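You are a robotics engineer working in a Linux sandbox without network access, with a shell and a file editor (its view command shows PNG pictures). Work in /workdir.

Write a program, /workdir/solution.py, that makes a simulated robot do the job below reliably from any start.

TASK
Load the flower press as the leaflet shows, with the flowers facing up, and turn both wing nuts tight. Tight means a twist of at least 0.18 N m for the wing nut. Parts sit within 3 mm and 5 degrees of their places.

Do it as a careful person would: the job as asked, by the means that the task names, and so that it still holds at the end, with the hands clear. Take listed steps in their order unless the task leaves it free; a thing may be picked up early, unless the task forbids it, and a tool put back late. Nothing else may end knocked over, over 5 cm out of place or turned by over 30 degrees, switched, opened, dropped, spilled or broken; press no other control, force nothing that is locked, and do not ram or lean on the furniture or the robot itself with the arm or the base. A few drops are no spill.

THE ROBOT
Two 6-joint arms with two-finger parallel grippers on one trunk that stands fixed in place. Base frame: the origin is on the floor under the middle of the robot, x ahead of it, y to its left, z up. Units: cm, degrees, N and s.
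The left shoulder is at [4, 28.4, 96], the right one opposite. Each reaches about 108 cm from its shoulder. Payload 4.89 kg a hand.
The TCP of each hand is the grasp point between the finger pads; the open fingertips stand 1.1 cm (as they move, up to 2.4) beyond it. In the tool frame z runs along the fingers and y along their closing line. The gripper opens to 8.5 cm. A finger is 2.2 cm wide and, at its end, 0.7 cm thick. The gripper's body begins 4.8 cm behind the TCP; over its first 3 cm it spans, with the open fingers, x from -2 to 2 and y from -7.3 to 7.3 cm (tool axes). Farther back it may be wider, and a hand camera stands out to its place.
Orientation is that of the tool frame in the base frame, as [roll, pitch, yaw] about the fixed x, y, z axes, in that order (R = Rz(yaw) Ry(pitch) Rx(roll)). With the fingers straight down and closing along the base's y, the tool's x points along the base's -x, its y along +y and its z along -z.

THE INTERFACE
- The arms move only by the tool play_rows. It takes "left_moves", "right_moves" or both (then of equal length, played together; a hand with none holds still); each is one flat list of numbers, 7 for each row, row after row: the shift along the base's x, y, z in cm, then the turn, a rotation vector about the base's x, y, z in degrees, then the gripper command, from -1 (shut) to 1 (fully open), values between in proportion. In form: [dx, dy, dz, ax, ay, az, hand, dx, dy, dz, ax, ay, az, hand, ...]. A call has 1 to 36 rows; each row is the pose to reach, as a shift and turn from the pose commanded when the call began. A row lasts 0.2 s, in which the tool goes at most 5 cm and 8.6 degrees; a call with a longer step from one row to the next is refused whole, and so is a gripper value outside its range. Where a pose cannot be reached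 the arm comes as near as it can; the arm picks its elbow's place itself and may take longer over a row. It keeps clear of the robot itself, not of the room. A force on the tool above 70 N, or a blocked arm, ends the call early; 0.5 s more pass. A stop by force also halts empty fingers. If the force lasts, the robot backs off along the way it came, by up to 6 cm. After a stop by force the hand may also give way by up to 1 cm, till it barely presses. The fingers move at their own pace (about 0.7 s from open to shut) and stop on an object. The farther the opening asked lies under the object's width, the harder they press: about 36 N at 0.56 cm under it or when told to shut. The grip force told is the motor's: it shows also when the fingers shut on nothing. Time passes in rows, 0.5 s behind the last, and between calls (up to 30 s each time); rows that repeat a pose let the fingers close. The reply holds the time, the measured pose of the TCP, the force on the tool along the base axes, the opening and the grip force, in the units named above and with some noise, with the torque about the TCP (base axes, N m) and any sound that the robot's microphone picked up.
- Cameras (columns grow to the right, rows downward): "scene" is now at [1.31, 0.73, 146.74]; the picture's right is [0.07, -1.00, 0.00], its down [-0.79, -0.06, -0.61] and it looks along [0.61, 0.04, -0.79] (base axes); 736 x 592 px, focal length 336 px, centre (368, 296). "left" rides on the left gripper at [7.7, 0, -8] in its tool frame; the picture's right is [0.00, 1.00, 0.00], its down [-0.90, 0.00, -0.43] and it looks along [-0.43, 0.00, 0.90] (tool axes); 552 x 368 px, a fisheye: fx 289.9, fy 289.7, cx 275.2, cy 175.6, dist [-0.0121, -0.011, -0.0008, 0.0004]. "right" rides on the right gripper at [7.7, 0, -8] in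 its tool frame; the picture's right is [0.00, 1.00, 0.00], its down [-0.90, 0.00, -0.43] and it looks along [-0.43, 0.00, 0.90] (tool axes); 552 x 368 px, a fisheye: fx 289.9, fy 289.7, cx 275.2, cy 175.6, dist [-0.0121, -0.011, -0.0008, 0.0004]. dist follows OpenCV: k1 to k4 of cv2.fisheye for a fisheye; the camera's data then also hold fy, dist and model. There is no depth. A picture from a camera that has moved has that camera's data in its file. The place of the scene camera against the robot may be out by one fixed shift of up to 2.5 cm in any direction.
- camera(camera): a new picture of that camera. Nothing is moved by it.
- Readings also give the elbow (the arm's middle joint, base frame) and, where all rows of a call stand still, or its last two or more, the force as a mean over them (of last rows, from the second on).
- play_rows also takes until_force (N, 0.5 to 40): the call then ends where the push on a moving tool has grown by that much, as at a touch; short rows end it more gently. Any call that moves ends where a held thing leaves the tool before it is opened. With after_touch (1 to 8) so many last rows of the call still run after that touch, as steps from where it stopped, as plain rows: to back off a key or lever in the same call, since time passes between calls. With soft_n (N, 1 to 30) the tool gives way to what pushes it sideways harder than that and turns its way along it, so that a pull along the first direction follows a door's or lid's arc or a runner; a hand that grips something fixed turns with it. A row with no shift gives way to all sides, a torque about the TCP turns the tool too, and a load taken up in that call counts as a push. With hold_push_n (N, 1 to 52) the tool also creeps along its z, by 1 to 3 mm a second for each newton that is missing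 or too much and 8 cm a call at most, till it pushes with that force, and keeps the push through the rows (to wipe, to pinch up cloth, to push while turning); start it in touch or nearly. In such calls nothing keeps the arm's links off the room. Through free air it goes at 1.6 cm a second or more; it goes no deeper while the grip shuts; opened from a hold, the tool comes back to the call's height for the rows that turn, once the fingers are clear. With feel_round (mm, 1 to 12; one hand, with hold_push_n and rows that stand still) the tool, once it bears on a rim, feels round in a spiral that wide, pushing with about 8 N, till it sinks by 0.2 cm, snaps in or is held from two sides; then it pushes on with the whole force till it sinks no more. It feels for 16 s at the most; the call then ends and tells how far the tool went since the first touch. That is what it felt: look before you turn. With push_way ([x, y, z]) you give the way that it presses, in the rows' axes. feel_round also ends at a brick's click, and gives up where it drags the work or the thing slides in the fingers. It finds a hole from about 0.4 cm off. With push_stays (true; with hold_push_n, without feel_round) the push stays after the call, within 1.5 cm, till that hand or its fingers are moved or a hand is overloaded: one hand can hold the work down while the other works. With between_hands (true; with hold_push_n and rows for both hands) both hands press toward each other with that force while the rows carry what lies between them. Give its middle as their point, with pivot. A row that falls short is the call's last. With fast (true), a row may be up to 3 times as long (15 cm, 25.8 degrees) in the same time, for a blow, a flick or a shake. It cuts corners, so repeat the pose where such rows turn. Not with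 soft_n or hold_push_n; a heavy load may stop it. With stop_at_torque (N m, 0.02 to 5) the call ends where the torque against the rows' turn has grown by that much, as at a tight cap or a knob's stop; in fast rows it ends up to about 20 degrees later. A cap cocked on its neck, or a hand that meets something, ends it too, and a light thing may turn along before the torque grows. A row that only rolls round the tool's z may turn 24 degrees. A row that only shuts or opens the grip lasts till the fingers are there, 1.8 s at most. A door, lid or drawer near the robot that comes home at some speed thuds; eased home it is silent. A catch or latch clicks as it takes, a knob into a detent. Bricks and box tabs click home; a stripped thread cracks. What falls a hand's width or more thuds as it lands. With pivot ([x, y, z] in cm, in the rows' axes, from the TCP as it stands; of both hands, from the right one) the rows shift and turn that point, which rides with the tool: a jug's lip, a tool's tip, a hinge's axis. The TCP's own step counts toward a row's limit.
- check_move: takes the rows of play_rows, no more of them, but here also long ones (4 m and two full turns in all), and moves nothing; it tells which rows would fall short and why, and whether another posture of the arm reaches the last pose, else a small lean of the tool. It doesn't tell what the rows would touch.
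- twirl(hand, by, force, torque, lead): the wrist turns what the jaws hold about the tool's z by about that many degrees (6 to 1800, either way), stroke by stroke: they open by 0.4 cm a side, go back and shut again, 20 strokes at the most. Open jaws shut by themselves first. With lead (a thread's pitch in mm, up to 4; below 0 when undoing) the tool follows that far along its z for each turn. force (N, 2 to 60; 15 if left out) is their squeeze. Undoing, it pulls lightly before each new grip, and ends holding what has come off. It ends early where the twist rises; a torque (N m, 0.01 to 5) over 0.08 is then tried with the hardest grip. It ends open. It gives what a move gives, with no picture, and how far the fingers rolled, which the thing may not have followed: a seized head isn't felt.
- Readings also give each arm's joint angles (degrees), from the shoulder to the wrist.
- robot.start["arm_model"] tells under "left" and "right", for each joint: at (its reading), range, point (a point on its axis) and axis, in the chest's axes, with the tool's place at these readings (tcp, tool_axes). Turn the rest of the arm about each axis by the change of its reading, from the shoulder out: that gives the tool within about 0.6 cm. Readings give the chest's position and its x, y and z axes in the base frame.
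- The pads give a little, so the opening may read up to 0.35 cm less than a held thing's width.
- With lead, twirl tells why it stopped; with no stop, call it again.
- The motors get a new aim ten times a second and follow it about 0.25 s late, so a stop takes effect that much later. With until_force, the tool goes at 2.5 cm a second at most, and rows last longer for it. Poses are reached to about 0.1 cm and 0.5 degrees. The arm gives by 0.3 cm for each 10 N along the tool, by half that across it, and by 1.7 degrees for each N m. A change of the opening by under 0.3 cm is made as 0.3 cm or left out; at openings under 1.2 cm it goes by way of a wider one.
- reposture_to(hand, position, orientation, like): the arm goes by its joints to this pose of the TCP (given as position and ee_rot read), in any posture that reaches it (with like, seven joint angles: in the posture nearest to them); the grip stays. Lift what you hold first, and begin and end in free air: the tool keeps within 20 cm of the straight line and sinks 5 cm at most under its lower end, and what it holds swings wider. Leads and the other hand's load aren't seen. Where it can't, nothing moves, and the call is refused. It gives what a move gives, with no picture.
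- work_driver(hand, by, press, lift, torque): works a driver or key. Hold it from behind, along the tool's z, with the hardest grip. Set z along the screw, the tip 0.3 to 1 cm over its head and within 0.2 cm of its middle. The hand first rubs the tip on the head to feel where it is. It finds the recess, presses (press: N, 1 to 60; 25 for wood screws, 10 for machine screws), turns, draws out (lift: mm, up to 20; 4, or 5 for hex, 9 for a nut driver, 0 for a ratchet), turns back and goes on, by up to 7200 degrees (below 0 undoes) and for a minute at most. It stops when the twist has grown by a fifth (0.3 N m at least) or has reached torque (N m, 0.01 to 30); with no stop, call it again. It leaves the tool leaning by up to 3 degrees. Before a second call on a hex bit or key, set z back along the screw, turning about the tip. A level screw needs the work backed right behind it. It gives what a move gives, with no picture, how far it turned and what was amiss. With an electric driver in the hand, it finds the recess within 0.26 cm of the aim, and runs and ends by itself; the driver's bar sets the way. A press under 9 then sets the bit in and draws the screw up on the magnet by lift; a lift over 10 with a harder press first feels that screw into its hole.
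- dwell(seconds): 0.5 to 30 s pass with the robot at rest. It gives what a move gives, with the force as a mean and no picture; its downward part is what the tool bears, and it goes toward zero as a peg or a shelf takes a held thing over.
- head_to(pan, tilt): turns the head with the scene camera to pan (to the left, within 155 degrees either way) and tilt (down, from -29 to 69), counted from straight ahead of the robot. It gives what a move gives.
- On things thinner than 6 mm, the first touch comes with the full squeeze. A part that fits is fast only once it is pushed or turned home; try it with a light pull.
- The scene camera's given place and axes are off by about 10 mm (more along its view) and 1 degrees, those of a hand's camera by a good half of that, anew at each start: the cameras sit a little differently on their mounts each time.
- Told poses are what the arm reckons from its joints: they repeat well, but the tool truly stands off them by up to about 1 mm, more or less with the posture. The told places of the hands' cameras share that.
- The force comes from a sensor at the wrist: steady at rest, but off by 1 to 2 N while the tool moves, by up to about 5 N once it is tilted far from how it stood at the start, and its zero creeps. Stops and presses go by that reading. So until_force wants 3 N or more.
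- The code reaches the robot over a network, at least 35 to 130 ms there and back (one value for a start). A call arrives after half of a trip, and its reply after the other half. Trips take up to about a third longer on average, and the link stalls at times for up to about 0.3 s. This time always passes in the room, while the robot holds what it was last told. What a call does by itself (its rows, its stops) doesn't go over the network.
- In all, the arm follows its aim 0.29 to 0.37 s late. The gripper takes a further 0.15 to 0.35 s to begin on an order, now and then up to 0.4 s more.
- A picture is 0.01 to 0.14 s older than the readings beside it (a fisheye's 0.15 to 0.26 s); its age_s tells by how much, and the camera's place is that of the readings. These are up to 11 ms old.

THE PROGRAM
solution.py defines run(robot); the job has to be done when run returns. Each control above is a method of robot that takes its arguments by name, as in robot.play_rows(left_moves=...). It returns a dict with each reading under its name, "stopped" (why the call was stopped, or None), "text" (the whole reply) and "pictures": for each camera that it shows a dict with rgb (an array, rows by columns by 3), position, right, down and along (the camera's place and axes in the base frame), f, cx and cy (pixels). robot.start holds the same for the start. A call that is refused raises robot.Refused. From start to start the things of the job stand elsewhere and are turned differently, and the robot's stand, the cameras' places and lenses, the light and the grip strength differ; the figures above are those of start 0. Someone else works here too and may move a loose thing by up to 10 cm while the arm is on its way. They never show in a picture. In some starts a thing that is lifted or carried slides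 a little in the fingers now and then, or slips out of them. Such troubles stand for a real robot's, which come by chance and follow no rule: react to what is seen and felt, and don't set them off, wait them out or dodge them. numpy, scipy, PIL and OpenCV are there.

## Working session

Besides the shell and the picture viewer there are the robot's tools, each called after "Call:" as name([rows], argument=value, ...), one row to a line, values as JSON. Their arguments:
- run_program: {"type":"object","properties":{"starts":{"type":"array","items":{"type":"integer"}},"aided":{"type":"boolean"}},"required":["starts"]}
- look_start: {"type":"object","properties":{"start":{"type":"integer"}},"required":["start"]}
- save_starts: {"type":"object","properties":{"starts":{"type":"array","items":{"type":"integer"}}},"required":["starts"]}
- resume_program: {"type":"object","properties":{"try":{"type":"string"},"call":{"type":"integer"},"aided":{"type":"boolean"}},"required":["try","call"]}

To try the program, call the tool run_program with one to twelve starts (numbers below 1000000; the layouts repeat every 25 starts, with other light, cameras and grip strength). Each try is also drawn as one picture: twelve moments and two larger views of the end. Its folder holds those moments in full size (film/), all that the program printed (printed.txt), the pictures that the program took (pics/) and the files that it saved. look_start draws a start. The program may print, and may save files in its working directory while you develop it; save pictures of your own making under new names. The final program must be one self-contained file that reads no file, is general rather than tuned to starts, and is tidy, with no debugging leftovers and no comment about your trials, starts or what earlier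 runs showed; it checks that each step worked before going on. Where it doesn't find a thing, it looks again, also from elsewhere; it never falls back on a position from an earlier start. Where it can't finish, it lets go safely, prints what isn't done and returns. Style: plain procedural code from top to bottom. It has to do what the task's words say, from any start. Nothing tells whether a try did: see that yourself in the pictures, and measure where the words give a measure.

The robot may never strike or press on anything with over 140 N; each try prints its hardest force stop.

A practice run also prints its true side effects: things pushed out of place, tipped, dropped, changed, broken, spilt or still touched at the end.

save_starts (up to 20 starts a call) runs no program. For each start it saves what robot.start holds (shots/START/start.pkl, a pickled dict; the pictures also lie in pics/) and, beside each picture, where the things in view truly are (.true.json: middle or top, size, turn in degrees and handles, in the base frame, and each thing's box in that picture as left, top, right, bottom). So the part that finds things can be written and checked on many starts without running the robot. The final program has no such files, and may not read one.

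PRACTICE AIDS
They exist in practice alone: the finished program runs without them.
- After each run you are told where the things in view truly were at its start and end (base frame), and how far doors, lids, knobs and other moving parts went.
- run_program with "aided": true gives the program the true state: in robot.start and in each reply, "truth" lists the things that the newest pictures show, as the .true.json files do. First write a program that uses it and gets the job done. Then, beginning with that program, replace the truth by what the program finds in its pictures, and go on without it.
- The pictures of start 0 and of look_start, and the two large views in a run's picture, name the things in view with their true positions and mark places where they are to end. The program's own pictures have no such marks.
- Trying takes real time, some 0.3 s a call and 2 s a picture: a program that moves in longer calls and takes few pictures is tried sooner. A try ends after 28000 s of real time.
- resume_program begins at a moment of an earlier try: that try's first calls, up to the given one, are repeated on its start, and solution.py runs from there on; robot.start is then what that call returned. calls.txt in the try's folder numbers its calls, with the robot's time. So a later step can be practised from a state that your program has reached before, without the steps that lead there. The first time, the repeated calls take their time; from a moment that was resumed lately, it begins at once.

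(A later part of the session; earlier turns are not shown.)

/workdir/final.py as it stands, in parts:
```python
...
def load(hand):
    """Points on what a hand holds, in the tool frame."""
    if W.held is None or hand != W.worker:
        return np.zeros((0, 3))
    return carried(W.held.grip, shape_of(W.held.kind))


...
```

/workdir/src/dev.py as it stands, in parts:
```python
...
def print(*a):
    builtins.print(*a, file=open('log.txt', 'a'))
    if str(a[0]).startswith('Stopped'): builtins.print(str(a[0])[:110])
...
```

```bash
cd /workdir && cat src/i_nuts.py src/z_run.py src/dev.py x_stress.py
```

```text
# ---------------------------------------------------------------- the wing nuts

WING_SPREAD, HUB_SPREAD, CLEAR_OF_WINGS = 2.0, 3.0, 4.8


def sight_nut(hand, nut):
    """Measures how a nut stands or lies from three sides; False if it is not near its place."""
    near = carried(nut.pose, Z * 0.8)
    views = look_round(hand, near, yaw_ahead(hand, near), (-110, 110, 0))
    centre = pinpoint(views, nut_spots, near)
    if centre is None:
        return give_up_on(nut)
    pose, share = nut_pose(views, centre)
    if share < 0.6:
        return give_up_on(nut)
    nut.pose = pose
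    if abs(underside(nut) - W.top) < 0.3:
        nut.pose = shift(Z * (W.top - underside(nut))) @ pose
    survey_obstacles()
    return True


def nut_in_hand(view, guess):
    """The held nut's pose and how well it matches; it can only have slid along the pads."""
    windows = nut_windows([view], carried(guess, Z * 0.8))
    slides = [shift(view.tool[:3, 0] * slide) @ guess for slide in np.arange(-0.8, 0.81, 0.04)]
    return max(((pose, nut_overlap(windows, pose)) for pose in slides), key=lambda found: found[1])


def wing_frame(wing):
    """A frame in the middle of a wing, with x toward its tip and z into its face; the nut's y is up."""
    along, across = np.array([0.447 * wing, 0, 0.894]), np.array([0.894 * wing, 0, -0.447])
    frame = shift(1.7 * along + 0.615 * across)
    frame[:3, :3] = np.array([along, np.cross(-Y, along), -Y]).T
    return frame


def over_floor(grasp, floor):
    """The grasp drawn back along the fingers as far as keeps their tips off the floor, and how far that is."""
    lowest = min(carried(grasp, fingers(width))[:, 2].min() for width in (WING_WIDTH, WING_SPREAD))
    back = max(0.0, (floor + 0.06 - lowest) / -grasp[2, 2])
    return grasp @ shift(-Z * back), back


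def wing_grasps(nut):
    """Grasps of a lying nut by a wing's edges, slanted so that it can be stood up: cost, hand and grasp."""
    plans = [(np.inf, None, None)]
    for slant, wing in product((20, 25, 15), SIDES):
        corner = nut.pose @ wing_frame(wing) @ shift((-0.6, 0, 0.25))
        grasp, back = over_floor(corner @ twist(-Y * slant) @ shift((1.1, 0, -tip(WING_WIDTH))), underside(nut))
        cost = abs(slant - 20) / 5 + 3 * back
        plans += [(cost + grip_cost(hand, nut, grasp, WING_SPREAD), hand, grasp) for hand in HANDS if back < 0.5]
    return plans


def hub_grasp(nut, yaw, tilt=0.0):
    """The tool's pose for a grip from above on two flats of a standing nut's hub."""
    return nut.pose @ shift(Z * (0.28 + abs(sind(tilt)))) @ down(yaw, tilt) @ shift(-Z * tip(HUB_FLATS))


def hub_grasps(nut):
    """Grasps of a standing nut's hub beside the wings: cost, hand and the heading against the wings."""
    return [(grip_cost(hand, nut, hub_grasp(nut, yaw), HUB_SPREAD) + wrist_cost(hand, hub_grasp(nut, yaw)), hand, yaw)
            for hand, yaw in product(HANDS, (-22.5, 22.5, 157.5, 202.5))]


def plan_standing(nut):
    """The best way to take a lying nut and set it on its hub: cost, hand, grasp and goal."""
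    best = np.inf, None, None, None
    places = free_places("nut", [twist(Z * yaw) @ twist(X * 22) for yaw in range(0, 360, 30)], but=nut)
    for cost, hand, grasp in sorted(wing_grasps(nut), key=lambda plan: plan[0]):
        cost += hand != W.worker
        if cost < best[0] - 0.5:
            there, goal = best_place(hand, nut, inv(grasp) @ nut.pose, places, WING_SPREAD)
            best = cheapest([best, (cost + there, hand, grasp, goal)])
    return best


def plan_shifting(nut):
    """The best way to take a nut from above, to bring it to a freer place: cost, hand, grasp, opening, width."""
    plans = []
    for hand, wing, yaw, tilt in product(HANDS, SIDES, (0, 180), (0, -12, 12)):
        if tilt_of(nut.pose) < 15:
            grasp, spread, width = hub_grasp(nut, yaw + 22.5 * wing, tilt), HUB_SPREAD, HUB_FLATS
        else:
            middle = nut.pose @ wing_frame(wing)
            grasp = level(place(middle), yaw_of(middle)) @ shift((0.6, 0, -0.45)) @ down(yaw, tilt) @ shift(-Z * tip(WING_WIDTH))
            grasp, spread, width = over_floor(grasp, underside(nut))[0], WING_SPREAD, WING_WIDTH
            grasp = grasp if middle[2, 3] > carried(grasp, Z * tip(WING_WIDTH))[2] else None
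        if grasp is not None:
            cost = abs(tilt) / 6 + (hand != W.worker) + max(0, 1 + underside(nut) - carried(nut.pose, (1.3 * wing, 0, 1.2))[2])
            plans.append((cost + grip_cost(hand, nut, grasp, spread, 4), hand, grasp, spread, width))
    return cheapest(plans + [(np.inf,) + (None,) * 4])


def plan_turning(hand, side):
    """The easiest half turn, and a little more, for a hand over a bolt: cost and the heading at its end."""
    poses = [shift(bolt(side, BOLT_TOP + 2.6)) @ down(yaw) for yaw in range(0, 360, 10)]
    costs = np.array([strain_at(hand, pose) + wrist_cost(hand, pose) for pose in poses] * 2)
    wrists = [np.nan if posture(hand, pose) is None else posture(hand, pose)[0][5] for pose in poses] * 2
    return cheapest((costs[low:low + 21].max() if np.abs(np.diff(wrists[low:low + 21])).max() < 90 else np.inf, 10 * low)
                    for low in range(36))


def plan_threading(nut, side):
    """The best way to bring a standing nut to a bolt: cost, hand and the grasp's heading against the wings."""
    there = {hand: plan_turning(hand, side)[0] + (hand != W.worker) for hand in HANDS}
    return cheapest((cost + there[hand], hand, yaw) for cost, hand, yaw in hub_grasps(nut))


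def turn_about(hand, axis, angle, lead=0.0, **options):
    """Turns the hand about a vertical axis, sinking by the lead for each clockwise turn."""
    steps = np.linspace(0, angle, int(abs(angle) / (24 if "fast" in options else 8)) + 2)[1:]
    return play(hand, [shift(Z * lead * step / 360) @ about(axis, step) @ W.aim[hand] for step in steps], **options)


def upward_force(hand):
    play(hand, [W.aim[hand]], rest=2)
    return W.reply[hand + "_force"][2]


def ease_off(hand):
    """Lets the arm stand where it is without pushing or pulling."""
    move(hand, shift(Z * (measured(hand)[2, 3] - W.aim[hand][2, 3])) @ W.aim[hand])


def thread_nut(hand, side, yaw):
    """Sets the held nut on a bolt and turns it till a light pull shows that the thread has caught."""
    low = plan_turning(hand, side)[1]
    for aside in tries_round(0.2):
        line_up(hand, level(aside + (side * BOLT_X, 0, BOLT_TOP + 0.5), low + 185 - yaw - yaw_of(W.base)))
        free = upward_force(hand)
        if lift(hand, -1.1, step=0.1, until_force=4):
            axis = place(measured(hand) @ W.held.grip)
            turn_about(hand, axis, -185, hold_push_n=5)
            ease_off(hand)
            lift(hand, 0.35, step=0.1)
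            if upward_force(hand) < free - 1.8:
                lift(hand, -0.35, step=0.1)
                wings = yaw_of(measured(hand) @ W.held.grip) - yaw_of(W.base)
                W.nuts[side] = SimpleNamespace(hand=hand, wings=wings, turned=185.0)
                W.base = shift((axis - bolt(side, 0)) * (0.5, 0.5, 0)) @ W.base
                W.held, W.spread = None, CLEAR_OF_WINGS
                let_go(hand, Z * 2)
                survey_obstacles()
                return
        lift(hand, 2.5, step=1.0)
    raise Trouble("the nut's thread does not catch")


def start_nut(side):
    """One go at getting a nut onto a bolt's thread; False if it only got nearer."""
    nut = find_small("nut")
    hand = nut.hand or nearer_hand(place(nut.pose))
    if not sight_nut(hand, nut):
        return False
    standing = tilt_of(nut.pose) < 15
    plan = plan_threading(nut, side) if standing else plan_standing(nut)
    if plan[0] > 9:
        plan = cheapest([plan, plan_shifting(nut)])
    if plan[0] > 12 or misses_at(nut) % 4 == 3:
        return drag_clear(nut)
    nut.hand = plan[1]
    if nut.hand != hand:
        return False
    if len(plan) == 5:
        take(hand, nut, *plan[2:])
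        set_down(hand)
    elif not standing:
        grasp, goal = plan[2:]
        take(hand, nut, grasp, WING_SPREAD, WING_WIDTH, approach=-grasp[:3, 2])
        set_down(hand, goal, retreat=Z * 0.7 - 2.5 * (goal @ inv(nut.grip))[:3, 2])
        nut.pose = shift(place(goal) * (1, 1, 0) + Z * W.top)
    else:
        take(hand, nut, hub_grasp(nut, plan[2]), HUB_SPREAD, HUB_FLATS)
        thread_nut(hand, side, plan[2])
        return True
    return False


def nut_height(side):
    """How high a fitted nut stands over the board, by the turns it has had."""
    return max(BOLT_TOP - 0.1 - PITCH * W.nuts[side].turned / 360, stack_height() + WASHER[2])


def fitted_nut_in(view, side):
    """The pose of the nut on a bolt, and how well a picture matches it."""
    seat = bolt(side, nut_height(side))
    windows = nut_windows([view], seat + Z * 0.8)
    guess = max((level(seat, yaw) for yaw in range(0, 180, 10)), key=lambda pose: nut_overlap(windows, pose))
    return refine_nut(windows, guess, (0.15, 0.15, 0, 0, 0, 8))


def sight_wings(side):
    """Measures the press and the heading of a fitted nut's wings; False if no nut is on that bolt."""
    nut = W.nuts[side]
    pose, share = fitted_nut_in(sight_base(nut.hand), side)
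    if share < 0.6:
        pose, share = fitted_nut_in(look_at(nut.hand, bolt(side, BOLT_TOP), 15, None, FULL_OPEN, ahead=24), side)
    if share > 0.6:
        nut.wings = yaw_of(pose) - yaw_of(W.base)
    return share > 0.15


def pinch_wings(side, low):
    """Grips a fitted nut by the faces of its wings, as far back as the turning range allows; gives the room to turn."""
    nut = W.nuts[side]
    room = 15 + (yaw_of(W.base) + nut.wings - low - 15) % 180
    pose = shift(bolt(side, nut_height(side) + HUB_HEIGHT + 0.2 + tip(WING_THICK))) @ down(low + room)
    if norm(place(pose) - place(W.aim[nut.hand])) > 3:
        travel(nut.hand, shift(Z * 3) @ pose, CLEAR_OF_WINGS)
        settle(nut.hand, shift(Z * 2) @ pose)
    else:
        turn_about(nut.hand, place(W.aim[nut.hand]), (low + room - swing_and_yaw(W.aim[nut.hand])[1] + 60) % 360 - 60, fast=True)
    if move(nut.hand, pose, step=0.4, until_force=6):
        raise Trouble("the fingers met something at the nut")
    free = W.reply[nut.hand + "_ft_torque"][2]
    set_opening(nut.hand, 0.0)
    if not holding(nut.hand, WING_THICK + 0.2, 0.35):
        raise Trouble("the fingers did not get hold of the wings")
    return room, free


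def turn_nut(side, angle, **options):
    """Turns a pinched nut clockwise and keeps count; True if its twist ended that early."""
    nut = W.nuts[side]
    before = swing_and_yaw(measured(nut.hand))[1]
    try:
        return turn_about(nut.hand, place(W.aim[nut.hand]), -angle, PITCH, **options)
    finally:
        turned = (before - swing_and_yaw(measured(nut.hand))[1] + 60) % 360 - 60
        nut.wings, nut.turned = nut.wings - turned, nut.turned + turned


def run_down(side):
    """Turns a nut down its thread, half a turn at a time, till it bears on its washer."""
    hand = W.nuts[side].hand
    low = plan_turning(hand, side)[1]
    for _ in range(14):
        room, _ = pinch_wings(side, low)
        stopped = turn_nut(side, room, stop_at_torque=0.1)
        set_opening(hand, CLEAR_OF_WINGS)
        if stopped:
            lift(hand, 4)
            return True
    raise Trouble("the nut does not come down on its washer")


def fit_nut(side):
    """One go at getting a nut onto a bolt and down its thread; False if it only got nearer."""
    if side not in W.nuts and not start_nut(side):
        return False
    if sight_wings(side):
        return run_down(side)
    del W.nuts[side]
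    raise Trouble("the nut is not on its bolt")


def tighten(side):
    """Turns a nut in small steps, pressing the press down so that it can't turn along; True once the twist is reached."""
    hand, twists = W.nuts[side].hand, [0.0]
    sight_wings(side)
    room, free = pinch_wings(side, plan_turning(hand, side)[1])
    play(hand, [W.aim[hand]], rest=6, hold_push_n=20)
    while room > 0 and max(twists) < TIGHT and opening(hand) < 0.85:
        step = 8 if 0 < twists[-1] < 0.12 else 5
        turn_nut(side, step, rest=4, hold_push_n=20)
        twists.append(W.reply[hand + "_ft_torque"][2] - free)
        room -= step
    ease_off(hand)
    set_opening(hand, CLEAR_OF_WINGS)
    lift(hand, 4)
    return max(twists) > TIGHT * (0.75 if room > 0 else 1)


# ---------------------------------------------------------------- the job

def begin(robot):
    W.robot, W.reply = robot, robot.start
    W.arm = {hand: learn_arm(hand) for hand in HANDS}
    W.aim = {hand: measured(hand) for hand in HANDS}
    W.width = {hand: FULL_OPEN for hand in HANDS}
    W.mount = {hand: np.zeros(6) for hand in HANDS}
    W.worker, W.held, W.spread = "right", None, FULL_OPEN
    W.top, W.base, W.astray = 75.0, None, False
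    W.loose, W.racks, W.pegs = [], [], []
    W.stack, W.way, W.washers, W.nuts = [], 0, [], {}
    W.missed, W.duds, W.let_go_at = [], [], 0.0
    W.obstacles = [box(np.eye(4), (400, 400, W.top + 26))]


def recover():
    """After a step has gone wrong: puts down what is still held and takes the hand clear."""
    hand, thing = W.worker, W.held
    if thing is not None and holding(hand, thing.width):
        with suppress(Trouble):
            lift(hand, 4)
        with suppress(Trouble):
            set_down(hand)
    if W.held is not None:
        thing.lost = True
        thing.grip = inv(measured(hand)) @ level(place(measured(hand)) * (1, 1, 0) + Z * W.top, yaw_of(measured(hand) @ thing.grip))
    with suppress(Trouble):
        ease_off(hand)
        let_go(hand)
        if W.astray:
            search_base(hand)


def persist(step, argument, goes=20):
    """Repeats a step till it says that it is done."""
    reason = "it got no further"
    for _ in range(goes):
        try:
            if step(argument):
                return
        except Trouble as trouble:
            reason = str(trouble)
            print("Trying again:", reason)
            recover()
    raise Trouble(reason)


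def run(robot):
    begin(robot)
    steps = [(f"loading layer {count} ({kind})", load_layer, kind) for count, kind in enumerate(ORDER, 1)]
    steps += [("fitting a washer", fit_washer, side) for side in SIDES]
    steps += [("screwing a nut on", fit_nut, side) for side in SIDES]
    steps += [("tightening a nut", tighten, side) for side in (1, -1, 1)]
    try:
        survey()
        while steps:
            persist(*steps[0][1:])
            steps.pop(0)
    except Trouble as trouble:
        print(f"Stopped: {trouble}. Not done: {', '.join(name for name, _, _ in steps)}.")
    for hand in HANDS:
        with suppress(Trouble):
            park(hand)


# ==== DEV HARNESS ====
import pickle, functools, time, copy
D = SimpleNamespace(n=0, truth={}, ctx=[], calls=0, step=0, skip=0, last=99)
def _r(a, n=2): return np.round(np.asarray(a, float), n).tolist()
def _pose(p): return f"{_r(place(p))} y{yaw_of(p):.2f} t{tilt_of(p):.1f}"
import builtins
def print(*a):
    builtins.print(*a, file=open('log.txt', 'a'))
    if str(a[0]).startswith('Stopped'): builtins.print(str(a[0])[:110])
def log(*a): print(f"[{D.calls} p{D.n}]", *a)
def state(): return {k: v for k, v in vars(W).items() if k not in ('robot', 'reply')}
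class Spy:
    def __init__(s, robot): s.r = robot; s.start = robot.start; s.Refused = robot.Refused
    def __getattr__(s, name):
        def call(**kw):
            t0 = time.time(); r = getattr(s.r, name)(**kw); D.calls += 1
            open('trace.txt', 'a').write(f"{D.calls} {time.time() - t0:.1f}s {r.get('clock')} {'/'.join(D.ctx[-2:])} {[(k, len(v) // 7 if k.endswith('moves') else v) for k, v in kw.items()]} " + ' '.join(f"{r.get(W.worker + '_' + k)}" for k in ('position', 'ee_rot', 'force', 'ft_torque', 'gripper_width', 'gripper_force')) + f" {(r.get('stopped') or '')[:60]}\n")
            if 'truth' in r: D.truth = r['truth']
            if r.get('stopped') and 'asked' not in r['stopped']: log('STOP', r['stopped'][:160])
            for l in r.get('text', '').split('\n'):
                if 'out of reach' in l or 'sound' in l or 'heard' in l: log('NOTE', l[:200])
            if name == 'camera':
                D.n += 1
                pickle.dump(dict(pic=r['pictures'][kw['camera']], hand=kw['camera'], reply={k: v for k, v in W.reply.items() if k not in ('pictures', 'truth')},
                                 truth=r.get('truth'), ctx=list(D.ctx), W=pickle.dumps(state())), open(f'p{D.n:03d}.pkl', 'wb'))
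            return r
        return call
def near(name, p):
    c = [t for t in D.truth if name in t['name']]
    if not c: return 'no truth'
    t = min(c, key=lambda t: norm(np.array(t['centre']) - p)); return f"T{t['centre']} y{t['yaw']} t{t['tilt']}"
def wrap(name, show=None):
    f = globals().get(name)
    if f is None: return
    @functools.wraps(f)
    def g(*a, **k):
        D.ctx.append(name)
        try: r = f(*a, **k)
        finally: D.ctx.pop()
        if show:
            m = show(r, *a, **k)
            if m: log(name, m)
        return r
    globals()[name] = g
def tn(k): return {'plate': 'press plate', 'nut': 'wing nut'}.get(k, k)
wrap('survey', lambda r: f"{[(c.kind, _r(place(c.pose)[:2], 1)) for c in W.loose]} base {_pose(W.base)}")
wrap('calibrate', lambda r, h: f"{h} top {r:.2f} mount {_r(W.mount[h])}")
wrap('sight_card', lambda r, h, c, g: f"{h} {c.kind} {r} {_pose(c.pose)} {near(tn(c.kind), place(c.pose))}")
wrap('spot_card', lambda r, c, *a: f"{c.kind} {r} {_pose(c.pose)} {near(tn(c.kind), place(c.pose))}")
wrap('press_flat', lambda r, h, p: f"{r} {_r(p)}")
wrap('fit_base', lambda r, v, p, *a: None if a else f"{_pose(r[0])} q{r[1]:.2f} {near('press base', place(p))}")
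_cg = check_grip
def check_grip(v):
    g = W.held.grip; _cg(v); r = W.held.grip
    log('check_grip', f"{W.held.kind} d{_r(place(r) - place(g))} {_r(turn_of(r @ inv(g)), 1)} world {_pose(v.tool @ r)} {near(tn(W.held.kind), place(v.tool))}")
wrap('take', lambda r, h, t, *a, **k: f"{h} {t.kind} w{opening(h)} f{W.reply[h + '_gripper_force']} tilt {tilt_of(W.aim[h]):.0f} q{_r(W.reply[h + '_joint angles'], 0)}")
wrap('find_small', lambda r, k: f"{[(c.kind, _r(place(c.pose), 1)) for c in W.loose]}")
wrap('sight_washer', lambda r, h, c, y: f"{h} {r} {_pose(c.pose)} {near('washer', place(c.pose))}")
wrap('nut_pose', lambda r, v, c: f"{_pose(r[0])} mid{_r(carried(r[0], Z * .94))} roll {np.degrees(np.arcsin(r[0][2, 0])):.0f} q{r[1]:.2f} {near('wing nut', c)}")
wrap('nut_in_hand', lambda r, *a: f"q{r[1]:.2f}")
wrap('plan_standing', lambda r, n: f"{r[0]:.1f} {r[1]}" + ('' if r[3] is None else f" goal {_pose(r[3])}"))
wrap('plan_shifting', lambda r, n: f"{r[0]:.1f} {r[1]}")
wrap('plan_threading', lambda r, n, s: f"{r}")
wrap('upward_force', lambda r, h: f"{r} z{measured(h)[2, 3]:.2f} nut {_pose(measured(h) @ W.held.grip)}")
wrap('thread_washer', lambda r, h, *a: f"done {near('washer', place(measured(h)))}")
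wrap('turn_nut', lambda r, s, a, **k: f"{s} {r} turned {W.nuts[s].turned:.0f} T{W.reply[W.worker + '_ft_torque'][2]} w{opening(W.worker)} {_r(place(measured(W.worker)))}" + (f" {near('wing nut', bolt(s, 6))} {near('press base', bolt(s, 6))}" if D.truth else ''))
wrap('pinch_wings', lambda r, s, l: None if 'tighten' not in D.ctx else f"room {r[0]:.0f} free {r[1]}")
for _n in ('search_card', 'sight_base', 'thread_card', 'confirm_card', 'measure_base', 'sight_nut', 'thread_nut', 'set_down'): wrap(_n)
wrap('recover', lambda r: 'recovered')
wrap('drag_clear', lambda r, t: f"{t.kind} to {_pose(t.pose)}")
wrap('sight_wings', lambda r, s: f"{r} {(W.nuts[s].wings + yaw_of(W.base)) % 180:.0f} bolt {_r(bolt(s, 0)[:2])} {near('wing nut', bolt(s, 6))}")
for _n in ('load_layer', 'fit_washer', 'start_nut', 'run_down', 'tighten'): wrap(_n, lambda r, k: f"{k} -> {r} at {W.reply.get('clock')}")
_persist = persist
def persist(step, argument, **k):
    D.step += 1
    if D.step < D.skip: return
    pickle.dump(state(), open(f'w{D.step:02d}_{D.calls:04d}_{step.__name__}.pkl', 'wb'))
    _persist(step, argument, **k)
    if D.step >= D.last: raise Trouble('end of test')
_run = run
def run(robot):
    t0 = time.time()
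    try: _run(Spy(robot))
    finally:
        log('real time', round(time.time() - t0), 'cpu', round(time.process_time()))
def drop(hand,near_press):
    r=D.rng; thing=W.held; p=measured(hand)
    for _ in range(40):
        c=place(W.base)+r.uniform(-11,11,3)*(1,1,0) if r.random()<near_press else place(p)+r.uniform(-4,4,3)
        loc=carried(inv(W.board),c)
        if abs(loc[0])>33 or abs(loc[1])>13: continue
        c[2]=W.top+r.uniform(8,13)
        g=shift(c)@twist(Z*r.uniform(-60,60))@axes(p)@twist(Y*r.uniform(-10,10))@twist(X*r.uniform(-10,10))
        if np.isinf(strain(hand,g)): continue
        try: rows=route(hand,g,W.width[hand]); break
        except Trouble: pass
    else: rows=[W.aim[hand]]
    play(hand,rows); log('DROP',thing.kind,_pose(W.aim[hand]@thing.grip)); w=W.width[hand]
    set_opening(hand,thing.width+1.2); set_opening(hand,w); D.cycles+=1
    raise Trouble('dropped on purpose')
def thread_washer(hand,*a): drop(hand,.35)
def thread_nut(hand,*a): drop(hand,.25)
def thread_card(hand,*a): drop(hand,.75)
_sd=set_down
def set_down(hand,goal=None,**k):
    if goal is not None and W.held.kind=='nut' and D.rng.random()<.6: drop(hand,.2)
    return _sd(hand,goal,**k)
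def _run(robot):
    begin(robot); seed=int(abs(robot.start['pictures']['scene']['position'][0])*1000); D.rng=np.random.default_rng(seed); D.cycles=0; t0=time.time()
    survey(); mode=MODES[seed%len(MODES)]; log('MODE',mode); goes=0; last=0
    step,arg={'w':(fit_washer,1),'n':(start_nut,1),'c':(load_layer,'pink')}[mode]
    while time.time()-t0<2100 and goes<14:
        goes+=1
        try: step(arg)
        except Trouble as e: print('Trying again:',e); recover()
        if D.cycles>last: log('CYCLE',goes); goes=0; last=D.cycles; W.missed=[]; W.duds=[]
    log('END',goes)
MODES='wnncwnc'
```

```bash
cd /workdir && for s in 228 235; do echo == $s; tail -n 32 runs/041_start$s/log.txt | cut -c1-200; done
```

```text
== 228
[170 p65] find_small [('plain', [41.0, 3.6, 76.0]), ('plain', [52.9, 15.5, 76.0]), ('plain', [96.5, -16.0, 76.0]), ('pink', [46.9, 9.6, 76.0]), ('blue', [90.5, -22.0, 76.0]), ('plate', [84.5, -28.1, 7
[177 p68] nut_pose [75.49, -9.34, 75.88] y-97.34 t80.3 mid[74.57, -9.22, 75.72] roll -1 q0.38 T[75.1, -7.7, 75.7] y75.0 t90
[177 p68] start_nut 1 -> False at 480.7
[194 p76] find_small [('plain', [41.0, 3.6, 76.0]), ('plain', [52.9, 15.5, 76.0]), ('plain', [96.5, -16.0, 76.0]), ('pink', [46.9, 9.6, 76.0]), ('blue', [90.5, -22.0, 76.0]), ('plate', [84.5, -28.1, 7
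[201 p79] nut_pose [75.5, -9.3, 75.87] y-96.51 t81.1 mid[74.58, -9.19, 75.72] roll 0 q0.38 T[75.1, -7.7, 75.7] y75.0 t90
[201 p79] start_nut 1 -> False at 534.6
[218 p87] find_small [('plain', [41.0, 3.6, 76.0]), ('plain', [52.9, 15.5, 76.0]), ('plain', [96.5, -16.0, 76.0]), ('pink', [46.9, 9.6, 76.0]), ('blue', [90.5, -22.0, 76.0]), ('plate', [84.5, -28.1, 7
[225 p90] nut_pose [75.51, -9.33, 75.89] y-97.01 t81.1 mid[74.59, -9.22, 75.74] roll -0 q0.38 T[75.1, -7.7, 75.7] y75.0 t90
[225 p90] start_nut 1 -> False at 588.7
[242 p98] find_small [('plain', [41.0, 3.6, 76.0]), ('plain', [52.9, 15.5, 76.0]), ('plain', [96.5, -16.0, 76.0]), ('pink', [46.9, 9.6, 76.0]), ('blue', [90.5, -22.0, 76.0]), ('plate', [84.5, -28.1, 7
[249 p101] nut_pose [75.54, -9.3, 75.83] y-96.45 t84.4 mid[74.61, -9.19, 75.74] roll -1 q0.37 T[75.1, -7.7, 75.7] y75.0 t90
[249 p101] start_nut 1 -> False at 642.6
[266 p109] find_small [('plain', [41.0, 3.6, 76.0]), ('plain', [52.9, 15.5, 76.0]), ('plain', [96.5, -16.0, 76.0]), ('pink', [46.9, 9.6, 76.0]), ('blue', [90.5, -22.0, 76.0]), ('plate', [84.5, -28.1, 
[273 p112] nut_pose [75.51, -9.34, 75.9] y-96.51 t81.2 mid[74.59, -9.24, 75.75] roll 1 q0.38 T[75.1, -7.7, 75.7] y75.0 t90
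[273 p112] start_nut 1 -> False at 696.5
[290 p120] find_small [('plain', [41.0, 3.6, 76.0]), ('plain', [52.9, 15.5, 76.0]), ('plain', [96.5, -16.0, 76.0]), ('pink', [46.9, 9.6, 76.0]), ('blue', [90.5, -22.0, 76.0]), ('plate', [84.5, -28.1, 
[297 p123] nut_pose [75.53, -9.36, 75.91] y-97.11 t80.2 mid[74.61, -9.24, 75.75] roll -2 q0.38 T[75.1, -7.7, 75.7] y75.0 t90
[297 p123] start_nut 1 -> False at 750.4
[314 p131] find_small [('plain', [41.0, 3.6, 76.0]), ('plain', [52.9, 15.5, 76.0]), ('plain', [96.5, -16.0, 76.0]), ('pink', [46.9, 9.6, 76.0]), ('blue', [90.5, -22.0, 76.0]), ('plate', [84.5, -28.1, 
[321 p134] nut_pose [75.5, -9.34, 75.9] y-97.81 t80.2 mid[74.58, -9.21, 75.74] roll -1 q0.38 T[75.1, -7.7, 75.7] y75.0 t90
[321 p134] start_nut 1 -> False at 804.4
[338 p142] find_small [('plain', [41.0, 3.6, 76.0]), ('plain', [52.9, 15.5, 76.0]), ('plain', [96.5, -16.0, 76.0]), ('pink', [46.9, 9.6, 76.0]), ('blue', [90.5, -22.0, 76.0]), ('plate', [84.5, -28.1, 
[345 p145] nut_pose [75.51, -9.29, 75.88] y-96.67 t80.4 mid[74.59, -9.18, 75.72] roll -1 q0.38 T[75.1, -7.7, 75.7] y75.0 t90
[345 p145] start_nut 1 -> False at 858.3
[362 p153] find_small [('plain', [41.0, 3.6, 76.0]), ('plain', [52.9, 15.5, 76.0]), ('plain', [96.5, -16.0, 76.0]), ('pink', [46.9, 9.6, 76.0]), ('blue', [90.5, -22.0, 76.0]), ('plate', [84.5, -28.1, 
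[369 p156] nut_pose [75.5, -9.33, 75.87] y-96.79 t80.1 mid[74.58, -9.23, 75.71] roll 1 q0.38 T[75.1, -7.7, 75.7] y75.0 t90
[369 p156] start_nut 1 -> False at 912.3
[386 p164] find_small [('plain', [41.0, 3.6, 76.0]), ('plain', [52.9, 15.5, 76.0]), ('plain', [96.5, -16.0, 76.0]), ('pink', [46.9, 9.6, 76.0]), ('blue', [90.5, -22.0, 76.0]), ('plate', [84.5, -28.1, 
[393 p167] nut_pose [75.51, -9.36, 75.94] y-97.28 t79.8 mid[74.59, -9.24, 75.77] roll -1 q0.38 T[75.1, -7.7, 75.7] y75.0 t90
[393 p167] start_nut 1 -> False at 966.2
[393 p167] END 14
[393 p167] real time 1330 cpu 114
== 235
[262 p69] find_small [('yellow', [62.4, 24.9, 75.9]), ('pink', [50.5, 13.0, 75.9]), ('plate', [88.2, -24.6, 75.9]), ('blue', [94.2, -18.6, 75.9]), ('plain', [44.6, 6.9, 75.9]), ('plain', [56.5, 19.0, 
[269 p72] nut_pose [65.56, -9.55, 76.14] y115.81 t60.2 mid[66.27, -9.15, 75.68] roll 6 q0.41 T[66.0, -7.2, 75.9] y70.0 t0
[269 p72] start_nut 1 -> False at 669.8
[286 p80] find_small [('yellow', [62.4, 24.9, 75.9]), ('pink', [50.5, 13.0, 75.9]), ('plate', [88.2, -24.6, 75.9]), ('blue', [94.2, -18.6, 75.9]), ('plain', [44.6, 6.9, 75.9]), ('plain', [56.5, 19.0, 
[293 p83] nut_pose [65.51, -9.46, 76.19] y112.93 t62.9 mid[66.26, -9.09, 75.76] roll 6 q0.40 T[66.0, -7.2, 75.9] y70.0 t0
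[293 p83] start_nut 1 -> False at 723.2
[310 p91] find_small [('yellow', [62.4, 24.9, 75.9]), ('pink', [50.5, 13.0, 75.9]), ('plate', [88.2, -24.6, 75.9]), ('blue', [94.2, -18.6, 75.9]), ('plain', [44.6, 6.9, 75.9]), ('plain', [56.5, 19.0, 
[317 p94] nut_pose [65.58, -9.56, 76.16] y115.30 t59.6 mid[66.29, -9.17, 75.68] roll 7 q0.41 T[66.0, -7.2, 75.9] y70.0 t0
[317 p94] start_nut 1 -> False at 776.4
[334 p102] find_small [('yellow', [62.4, 24.9, 75.9]), ('pink', [50.5, 13.0, 75.9]), ('plate', [88.2, -24.6, 75.9]), ('blue', [94.2, -18.6, 75.9]), ('plain', [44.6, 6.9, 75.9]), ('plain', [56.5, 19.0,
[341 p105] nut_pose [65.53, -9.55, 76.15] y115.52 t60.0 mid[66.25, -9.16, 75.68] roll 6 q0.41 T[66.0, -7.2, 75.9] y70.0 t0
[341 p105] start_nut 1 -> False at 829.7
[358 p113] find_small [('yellow', [62.4, 24.9, 75.9]), ('pink', [50.5, 13.0, 75.9]), ('plate', [88.2, -24.6, 75.9]), ('blue', [94.2, -18.6, 75.9]), ('plain', [44.6, 6.9, 75.9]), ('plain', [56.5, 19.0,
[365 p116] nut_pose [65.56, -9.53, 76.13] y114.89 t61.2 mid[66.28, -9.13, 75.68] roll 7 q0.41 T[66.0, -7.2, 75.9] y70.0 t0
[365 p116] start_nut 1 -> False at 883.3
[382 p124] find_small [('yellow', [62.4, 24.9, 75.9]), ('pink', [50.5, 13.0, 75.9]), ('plate', [88.2, -24.6, 75.9]), ('blue', [94.2, -18.6, 75.9]), ('plain', [44.6, 6.9, 75.9]), ('plain', [56.5, 19.0,
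[389 p127] nut_pose [65.54, -9.5, 76.16] y113.94 t61.4 mid[66.27, -9.13, 75.71] roll 5 q0.41 T[66.0, -7.2, 75.9] y70.0 t0
[389 p127] start_nut 1 -> False at 936.7
[406 p135] find_small [('yellow', [62.4, 24.9, 75.9]), ('pink', [50.5, 13.0, 75.9]), ('plate', [88.2, -24.6, 75.9]), ('blue', [94.2, -18.6, 75.9]), ('plain', [44.6, 6.9, 75.9]), ('plain', [56.5, 19.0,
[413 p138] nut_pose [65.56, -9.52, 76.14] y114.73 t60.1 mid[66.28, -9.14, 75.67] roll 5 q0.41 T[66.0, -7.2, 75.9] y70.0 t0
[413 p138] start_nut 1 -> False at 989.9
[430 p146] find_small [('yellow', [62.4, 24.9, 75.9]), ('pink', [50.5, 13.0, 75.9]), ('plate', [88.2, -24.6, 75.9]), ('blue', [94.2, -18.6, 75.9]), ('plain', [44.6, 6.9, 75.9]), ('plain', [56.5, 19.0,
[437 p149] nut_pose [65.53, -9.53, 76.14] y115.01 t61.5 mid[66.26, -9.15, 75.69] roll 5 q0.41 T[66.0, -7.2, 75.9] y70.0 t0
[437 p149] start_nut 1 -> False at 1043.3
[454 p157] find_small [('yellow', [62.4, 24.9, 75.9]), ('pink', [50.5, 13.0, 75.9]), ('plate', [88.2, -24.6, 75.9]), ('blue', [94.2, -18.6, 75.9]), ('plain', [44.6, 6.9, 75.9]), ('plain', [56.5, 19.0,
[461 p160] nut_pose [65.56, -9.52, 76.17] y115.32 t59.3 mid[66.27, -9.14, 75.69] roll 4 q0.41 T[66.0, -7.2, 75.9] y70.0 t0
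[461 p160] start_nut 1 -> False at 1096.7
[478 p168] find_small [('yellow', [62.4, 24.9, 75.9]), ('pink', [50.5, 13.0, 75.9]), ('plate', [88.2, -24.6, 75.9]), ('blue', [94.2, -18.6, 75.9]), ('plain', [44.6, 6.9, 75.9]), ('plain', [56.5, 19.0,
[485 p171] nut_pose [65.55, -9.52, 76.21] y114.95 t58.6 mid[66.25, -9.13, 75.72] roll 7 q0.41 T[66.0, -7.2, 75.9] y70.0 t0
[485 p171] start_nut 1 -> False at 1150.2
[485 p171] END 14
[485 p171] real time 1538 cpu 114
```

```bash
cd /workdir && for s in 226 230; do echo == $s; tail -n 26 runs/041_start$s/log.txt | cut -c1-200; done
```

```text
== 226
[387 p90] find_small [('yellow', [58.8, 35.6, 75.9]), ('plain', [52.8, 29.6, 75.9]), ('plain', [40.9, 17.7, 75.9]), ('plain', [96.5, -1.7, 75.9]), ('pink', [46.9, 23.7, 75.9]), ('plate', [85.4, -13.9,
[394 p93] nut_pose [68.82, 9.07, 75.24] y65.74 t0.0 mid[68.82, 9.07, 76.18] roll 0 q0.84 T[68.9, 9.0, 76.0] y-114.0 t0
[394 p93] plan_threading (np.float64(inf), 'left', -22.5)
[394 p93] plan_shifting inf left
[398 p93] drag_clear nut to [72.28, 7.07, 75.24] y65.74 t0.0
[398 p93] start_nut 1 -> False at 1067.8
[398 p93] find_small [('yellow', [58.8, 35.6, 75.9]), ('plain', [52.8, 29.6, 75.9]), ('plain', [40.9, 17.7, 75.9]), ('plain', [96.5, -1.7, 75.9]), ('pink', [46.9, 23.7, 75.9]), ('plate', [85.4, -13.9,
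[405 p96] nut_pose [68.8, 9.08, 75.21] y66.84 t0.0 mid[68.8, 9.08, 76.15] roll 0 q0.84 T[68.9, 9.0, 76.0] y-113.0 t0
[405 p96] plan_threading (np.float64(inf), 'left', -22.5)
[405 p96] plan_shifting inf left
[409 p96] drag_clear nut to [72.26, 7.08, 74.93] y66.84 t0.0
[409 p96] start_nut 1 -> False at 1097.4
[409 p96] find_small [('yellow', [58.8, 35.6, 75.9]), ('plain', [52.8, 29.6, 75.9]), ('plain', [40.9, 17.7, 75.9]), ('plain', [96.5, -1.7, 75.9]), ('pink', [46.9, 23.7, 75.9]), ('plate', [85.4, -13.9,
[417 p99] nut_pose [68.79, 9.04, 75.22] y67.46 t0.0 mid[68.79, 9.04, 76.16] roll 0 q0.85 T[68.9, 9.0, 76.0] y-112.0 t0
[417 p99] plan_threading (np.float64(inf), 'left', -22.5)
[417 p99] plan_shifting inf left
[421 p99] drag_clear nut to [72.25, 7.04, 74.93] y67.46 t0.0
[421 p99] start_nut 1 -> False at 1131.2
[421 p99] find_small [('yellow', [58.8, 35.6, 75.9]), ('plain', [52.8, 29.6, 75.9]), ('plain', [40.9, 17.7, 75.9]), ('plain', [96.5, -1.7, 75.9]), ('pink', [46.9, 23.7, 75.9]), ('plate', [85.4, -13.9,
[429 p102] nut_pose [68.77, 9.08, 75.25] y66.74 t0.0 mid[68.77, 9.08, 76.19] roll 0 q0.84 T[68.8, 9.0, 76.0] y-112.0 t0
[429 p102] plan_threading (np.float64(inf), 'left', -22.5)
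[429 p102] plan_shifting inf left
[433 p102] drag_clear nut to [72.24, 7.08, 75.25] y66.74 t0.0
[433 p102] start_nut 1 -> False at 1165.7
[433 p102] END 14
[433 p102] real time 1708 cpu 111
== 230
[241 p92] spot_card pink False [76.95, 21.16, 76.44] y80.54 t33.8 T[77.1, 21.1, 76.7] y81.0 t147
[243 p93] spot_card pink False [76.95, 21.16, 76.44] y80.54 t33.8 T[77.1, 21.1, 76.7] y81.0 t147
[245 p94] spot_card pink False [76.95, 21.16, 76.44] y80.54 t33.8 T[77.1, 21.1, 76.7] y81.0 t147
[247 p95] spot_card pink False [76.95, 21.16, 76.44] y80.54 t33.8 T[77.1, 21.1, 76.7] y81.0 t147
[250 p96] spot_card pink True [76.96, 21.21, 76.38] y80.55 t33.9 T[77.1, 21.1, 76.7] y81.0 t147
[252 p97] spot_card pink False [76.96, 21.21, 76.38] y80.55 t33.9 T[77.1, 21.1, 76.7] y81.0 t147
[252 p97] sight_card left pink False [76.96, 21.21, 76.38] y80.55 t33.9 T[77.1, 21.1, 76.7] y81.0 t147
[252 p97] load_layer pink -> False at 769.7
[254 p98] spot_card pink False [76.96, 21.21, 76.38] y80.55 t33.9 T[77.1, 21.1, 76.7] y81.0 t147
[256 p99] spot_card pink False [76.96, 21.21, 76.38] y80.55 t33.9 T[77.1, 21.1, 76.7] y81.0 t147
[258 p100] spot_card pink False [76.96, 21.21, 76.38] y80.55 t33.9 T[77.1, 21.1, 76.7] y81.0 t147
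[260 p101] spot_card pink False [76.96, 21.21, 76.38] y80.55 t33.9 T[77.1, 21.1, 76.7] y81.0 t147
[263 p102] spot_card pink True [76.98, 21.19, 76.35] y80.54 t33.8 T[77.1, 21.1, 76.7] y81.0 t147
[265 p103] spot_card pink False [76.98, 21.19, 76.35] y80.54 t33.8 T[77.1, 21.1, 76.7] y81.0 t147
[265 p103] sight_card left pink False [76.98, 21.19, 76.35] y80.54 t33.8 T[77.1, 21.1, 76.7] y81.0 t147
[265 p103] load_layer pink -> False at 810.3
[267 p104] spot_card pink False [76.98, 21.19, 76.35] y80.54 t33.8 T[77.1, 21.1, 76.7] y81.0 t147
[269 p105] spot_card pink False [76.98, 21.19, 76.35] y80.54 t33.8 T[77.1, 21.1, 76.7] y81.0 t147
[271 p106] spot_card pink False [76.98, 21.19, 76.35] y80.54 t33.8 T[77.1, 21.1, 76.7] y81.0 t147
[273 p107] spot_card pink False [76.98, 21.19, 76.35] y80.54 t33.8 T[77.1, 21.1, 76.7] y81.0 t147
[276 p108] spot_card pink True [76.94, 21.19, 76.38] y80.61 t34.2 T[77.1, 21.1, 76.7] y81.0 t147
[278 p109] spot_card pink False [76.94, 21.19, 76.38] y80.61 t34.2 T[77.1, 21.1, 76.7] y81.0 t147
[278 p109] sight_card left pink False [76.94, 21.19, 76.38] y80.61 t34.2 T[77.1, 21.1, 76.7] y81.0 t147
[278 p109] load_layer pink -> False at 851.2
[278 p109] END 14
[278 p109] real time 1304 cpu 273
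```

```bash
cd /workdir && cat t_cr.py show.py dry.py | head -80; python - <<'E'
import pickle
for s,n in ((228,167),(235,171),(226,102)):
    d=pickle.load(open(f'runs/041_start{s}/p{n:03d}.pkl','rb'))
    print(s,[(t['name'],t['centre'],t['yaw'],t['tilt']) for t in d['truth'] if 'nut' in t['name'] or 'washer' in t['name']])
E
```

```text
# t_cr.py NAME run:pic ... crops round true things
exec(open('dry.py').read())
import glob
ims=[]
for a in sys.argv[2:]:
    run,n=a.split(':'); f=sorted(glob.glob(f'runs/*_start{run}/p{int(n):03d}.pkl'))[-1]; v=replay(f)
    for t in v.truth:
        if t['name']==sys.argv[1].replace('_',' '):
            u,w=project(v,np.array(t['centre'])).astype(int); h=int(4*v.focal[0]/norm(t['centre']-place(v.pose)))
            im=v.rgb[...,::-1].copy(); im[np.isnan(v.tint[...,0]),2]|=64
            c=cv2.getRectSubPix(im,(2*h,2*h),(float(u),float(w))); c=cv2.resize(c,(260,260),interpolation=cv2.INTER_CUBIC)
            cv2.putText(c,f"{a} t{t['tilt']}",(3,12),0,.45,(0,255,0)); ims.append(c)
while len(ims)%5: ims.append(ims[0]*0)
cv2.imwrite('m.png',np.vstack([np.hstack(ims[i:i+5]) for i in range(0,len(ims),5)]))
import sys,pickle,cv2,numpy as np
# show.py run cols scale n...
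run,cols,sc=sys.argv[1],int(sys.argv[2]),float(sys.argv[3]); ims=[]
import glob
d=sorted(glob.glob(f'runs/{run}*'))[0]
for n in sys.argv[4:]:
    s=pickle.load(open(f'{d}/p{int(n):03d}.pkl','rb')); im=s['pic']['rgb'][...,::-1].copy()
    im=cv2.resize(im,None,fx=sc,fy=sc,interpolation=cv2.INTER_CUBIC if sc>1 else cv2.INTER_AREA)
    cv2.putText(im,f"{n} {s['hand']} {'/'.join(s['ctx'][-2:])}",(4,14),0,0.45,(0,255,0),1); ims.append(im)
while len(ims)%cols: ims.append(np.zeros_like(ims[0]))
cv2.imwrite('m.png',np.vstack([np.hstack(ims[i:i+cols]) for i in range(0,len(ims),cols)]))
"""Dry run: perfect kinematics, vision answers with the belief."""
import pickle,json,time,sys,os
exec(open('final.py').read())
class Fake:
    def __init__(s,st): s.start=st; s.rows=0; s.calls=0; s.state={k:v for k,v in st.items() if k!='pictures'}
    def play_rows(s,**kw):
        for h in HANDS:
            if h+'_moves' in kw:
                r=np.array(kw[h+'_moves']).reshape(-1,7); p=W.aim[h]; q=shift(place(p)+r[-1,:3])@twist(r[-1,3:6])@axes(p)
                prev=np.zeros(7)
                for x in r:
                    assert norm(x[:3]-prev[:3])<=5.001*(3 if kw.get('fast') else 1),(x,prev)
                    a=norm(turn_of(twist(x[3:6])@twist(-prev[3:6]))); assert a<=8.601*(3 if kw.get('fast') else 1) or (a<=24 and norm(x[:3]-prev[:3])<.05),(a,x,prev); prev=x
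                s.state[h+'_position']=place(q).tolist(); s.state[h+'_ee_rot']=Rotation.from_matrix(q[:3,:3]).as_euler('xyz',degrees=True).tolist()
                s.state[h+'_gripper_width']=(r[-1,6]+1)*4.25; s.rows+=len(r)
        s.calls+=1
        return dict(s.state,stopped=None,text='')
def layout(s):
    st=pickle.load(open(f'shots/{s}/start.pkl','rb')); th={}
    for c in ['scene','left','right']:
        for t in json.load(open(f'shots/{s}/pics/000_{c}.true.json'))['things']: th[(t['name'],tuple(t['centre']))]=t
    begin(Fake(st)); th=list(th.values())
    pl=[t for t in th if t['name']=='press plate'][0]; B=level((*pl['centre'][:2],75),pl['yaw'])@shift((-26.5,4.1,0))
    cards=[SimpleNamespace(kind=k,pose=B@shift((x,y,1)),merit=1) for k,x,y in [('plain',-26.5,-12.5),('pink',-26.5,-4.1),('plain',-26.5,4.3),('yellow',-26.5,12.7),('plate',26.5,-4.1),('blue',26.5,4.3),('plain',26.5,12.7)]]
    b=[t for t in th if t['name']=='press base'][0]
    return th,B,cards,level((*b['centre'][:2],75),b['yaw'])
def replay(path, mount=None):
    s=pickle.load(open(path,'rb')); vars(W).update(pickle.loads(s['W'])); W.reply=s['reply']
    if mount is not None: W.mount[s['hand']]=np.array(mount)
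    v=make_view(s['pic'],s['hand']); v.rgb=s['pic']['rgb']; v.truth=s['truth']; v.hand=s['hand']; v.ctx=s['ctx']; return v
228 [('washer', [76.0, -30.7, 75.9], -45.0, 0), ('wing nut', [75.1, -7.7, 75.7], 75.0, 90), ('wing nut', [74.3, -10.9, 76.0], 69.0, 0)]
235 [('washer', [79.6, -27.2, 75.9], -45.0, 0), ('washer', [85.2, -32.9, 75.9], -45.0, 0), ('wing nut', [65.9, -10.1, 75.7], -1.0, 90), ('wing nut', [66.0, -7.2, 75.9], 70.0, 0)]
226 [('washer', [76.0, -16.6, 75.9], -45.0, 0), ('washer', [81.7, -22.3, 75.9], -45.0, 0), ('wing nut', [68.8, 9.0, 76.0], -112.0, 0), ('wing nut', [56.3, 4.8, 75.9], -15.0, 0)]
```

```bash
cd /workdir && python t_cr.py wing_nut 228:165 228:166 228:167 235:169 235:170 235:171 226:100 226:101 226:102
```

```text
(no output)
```

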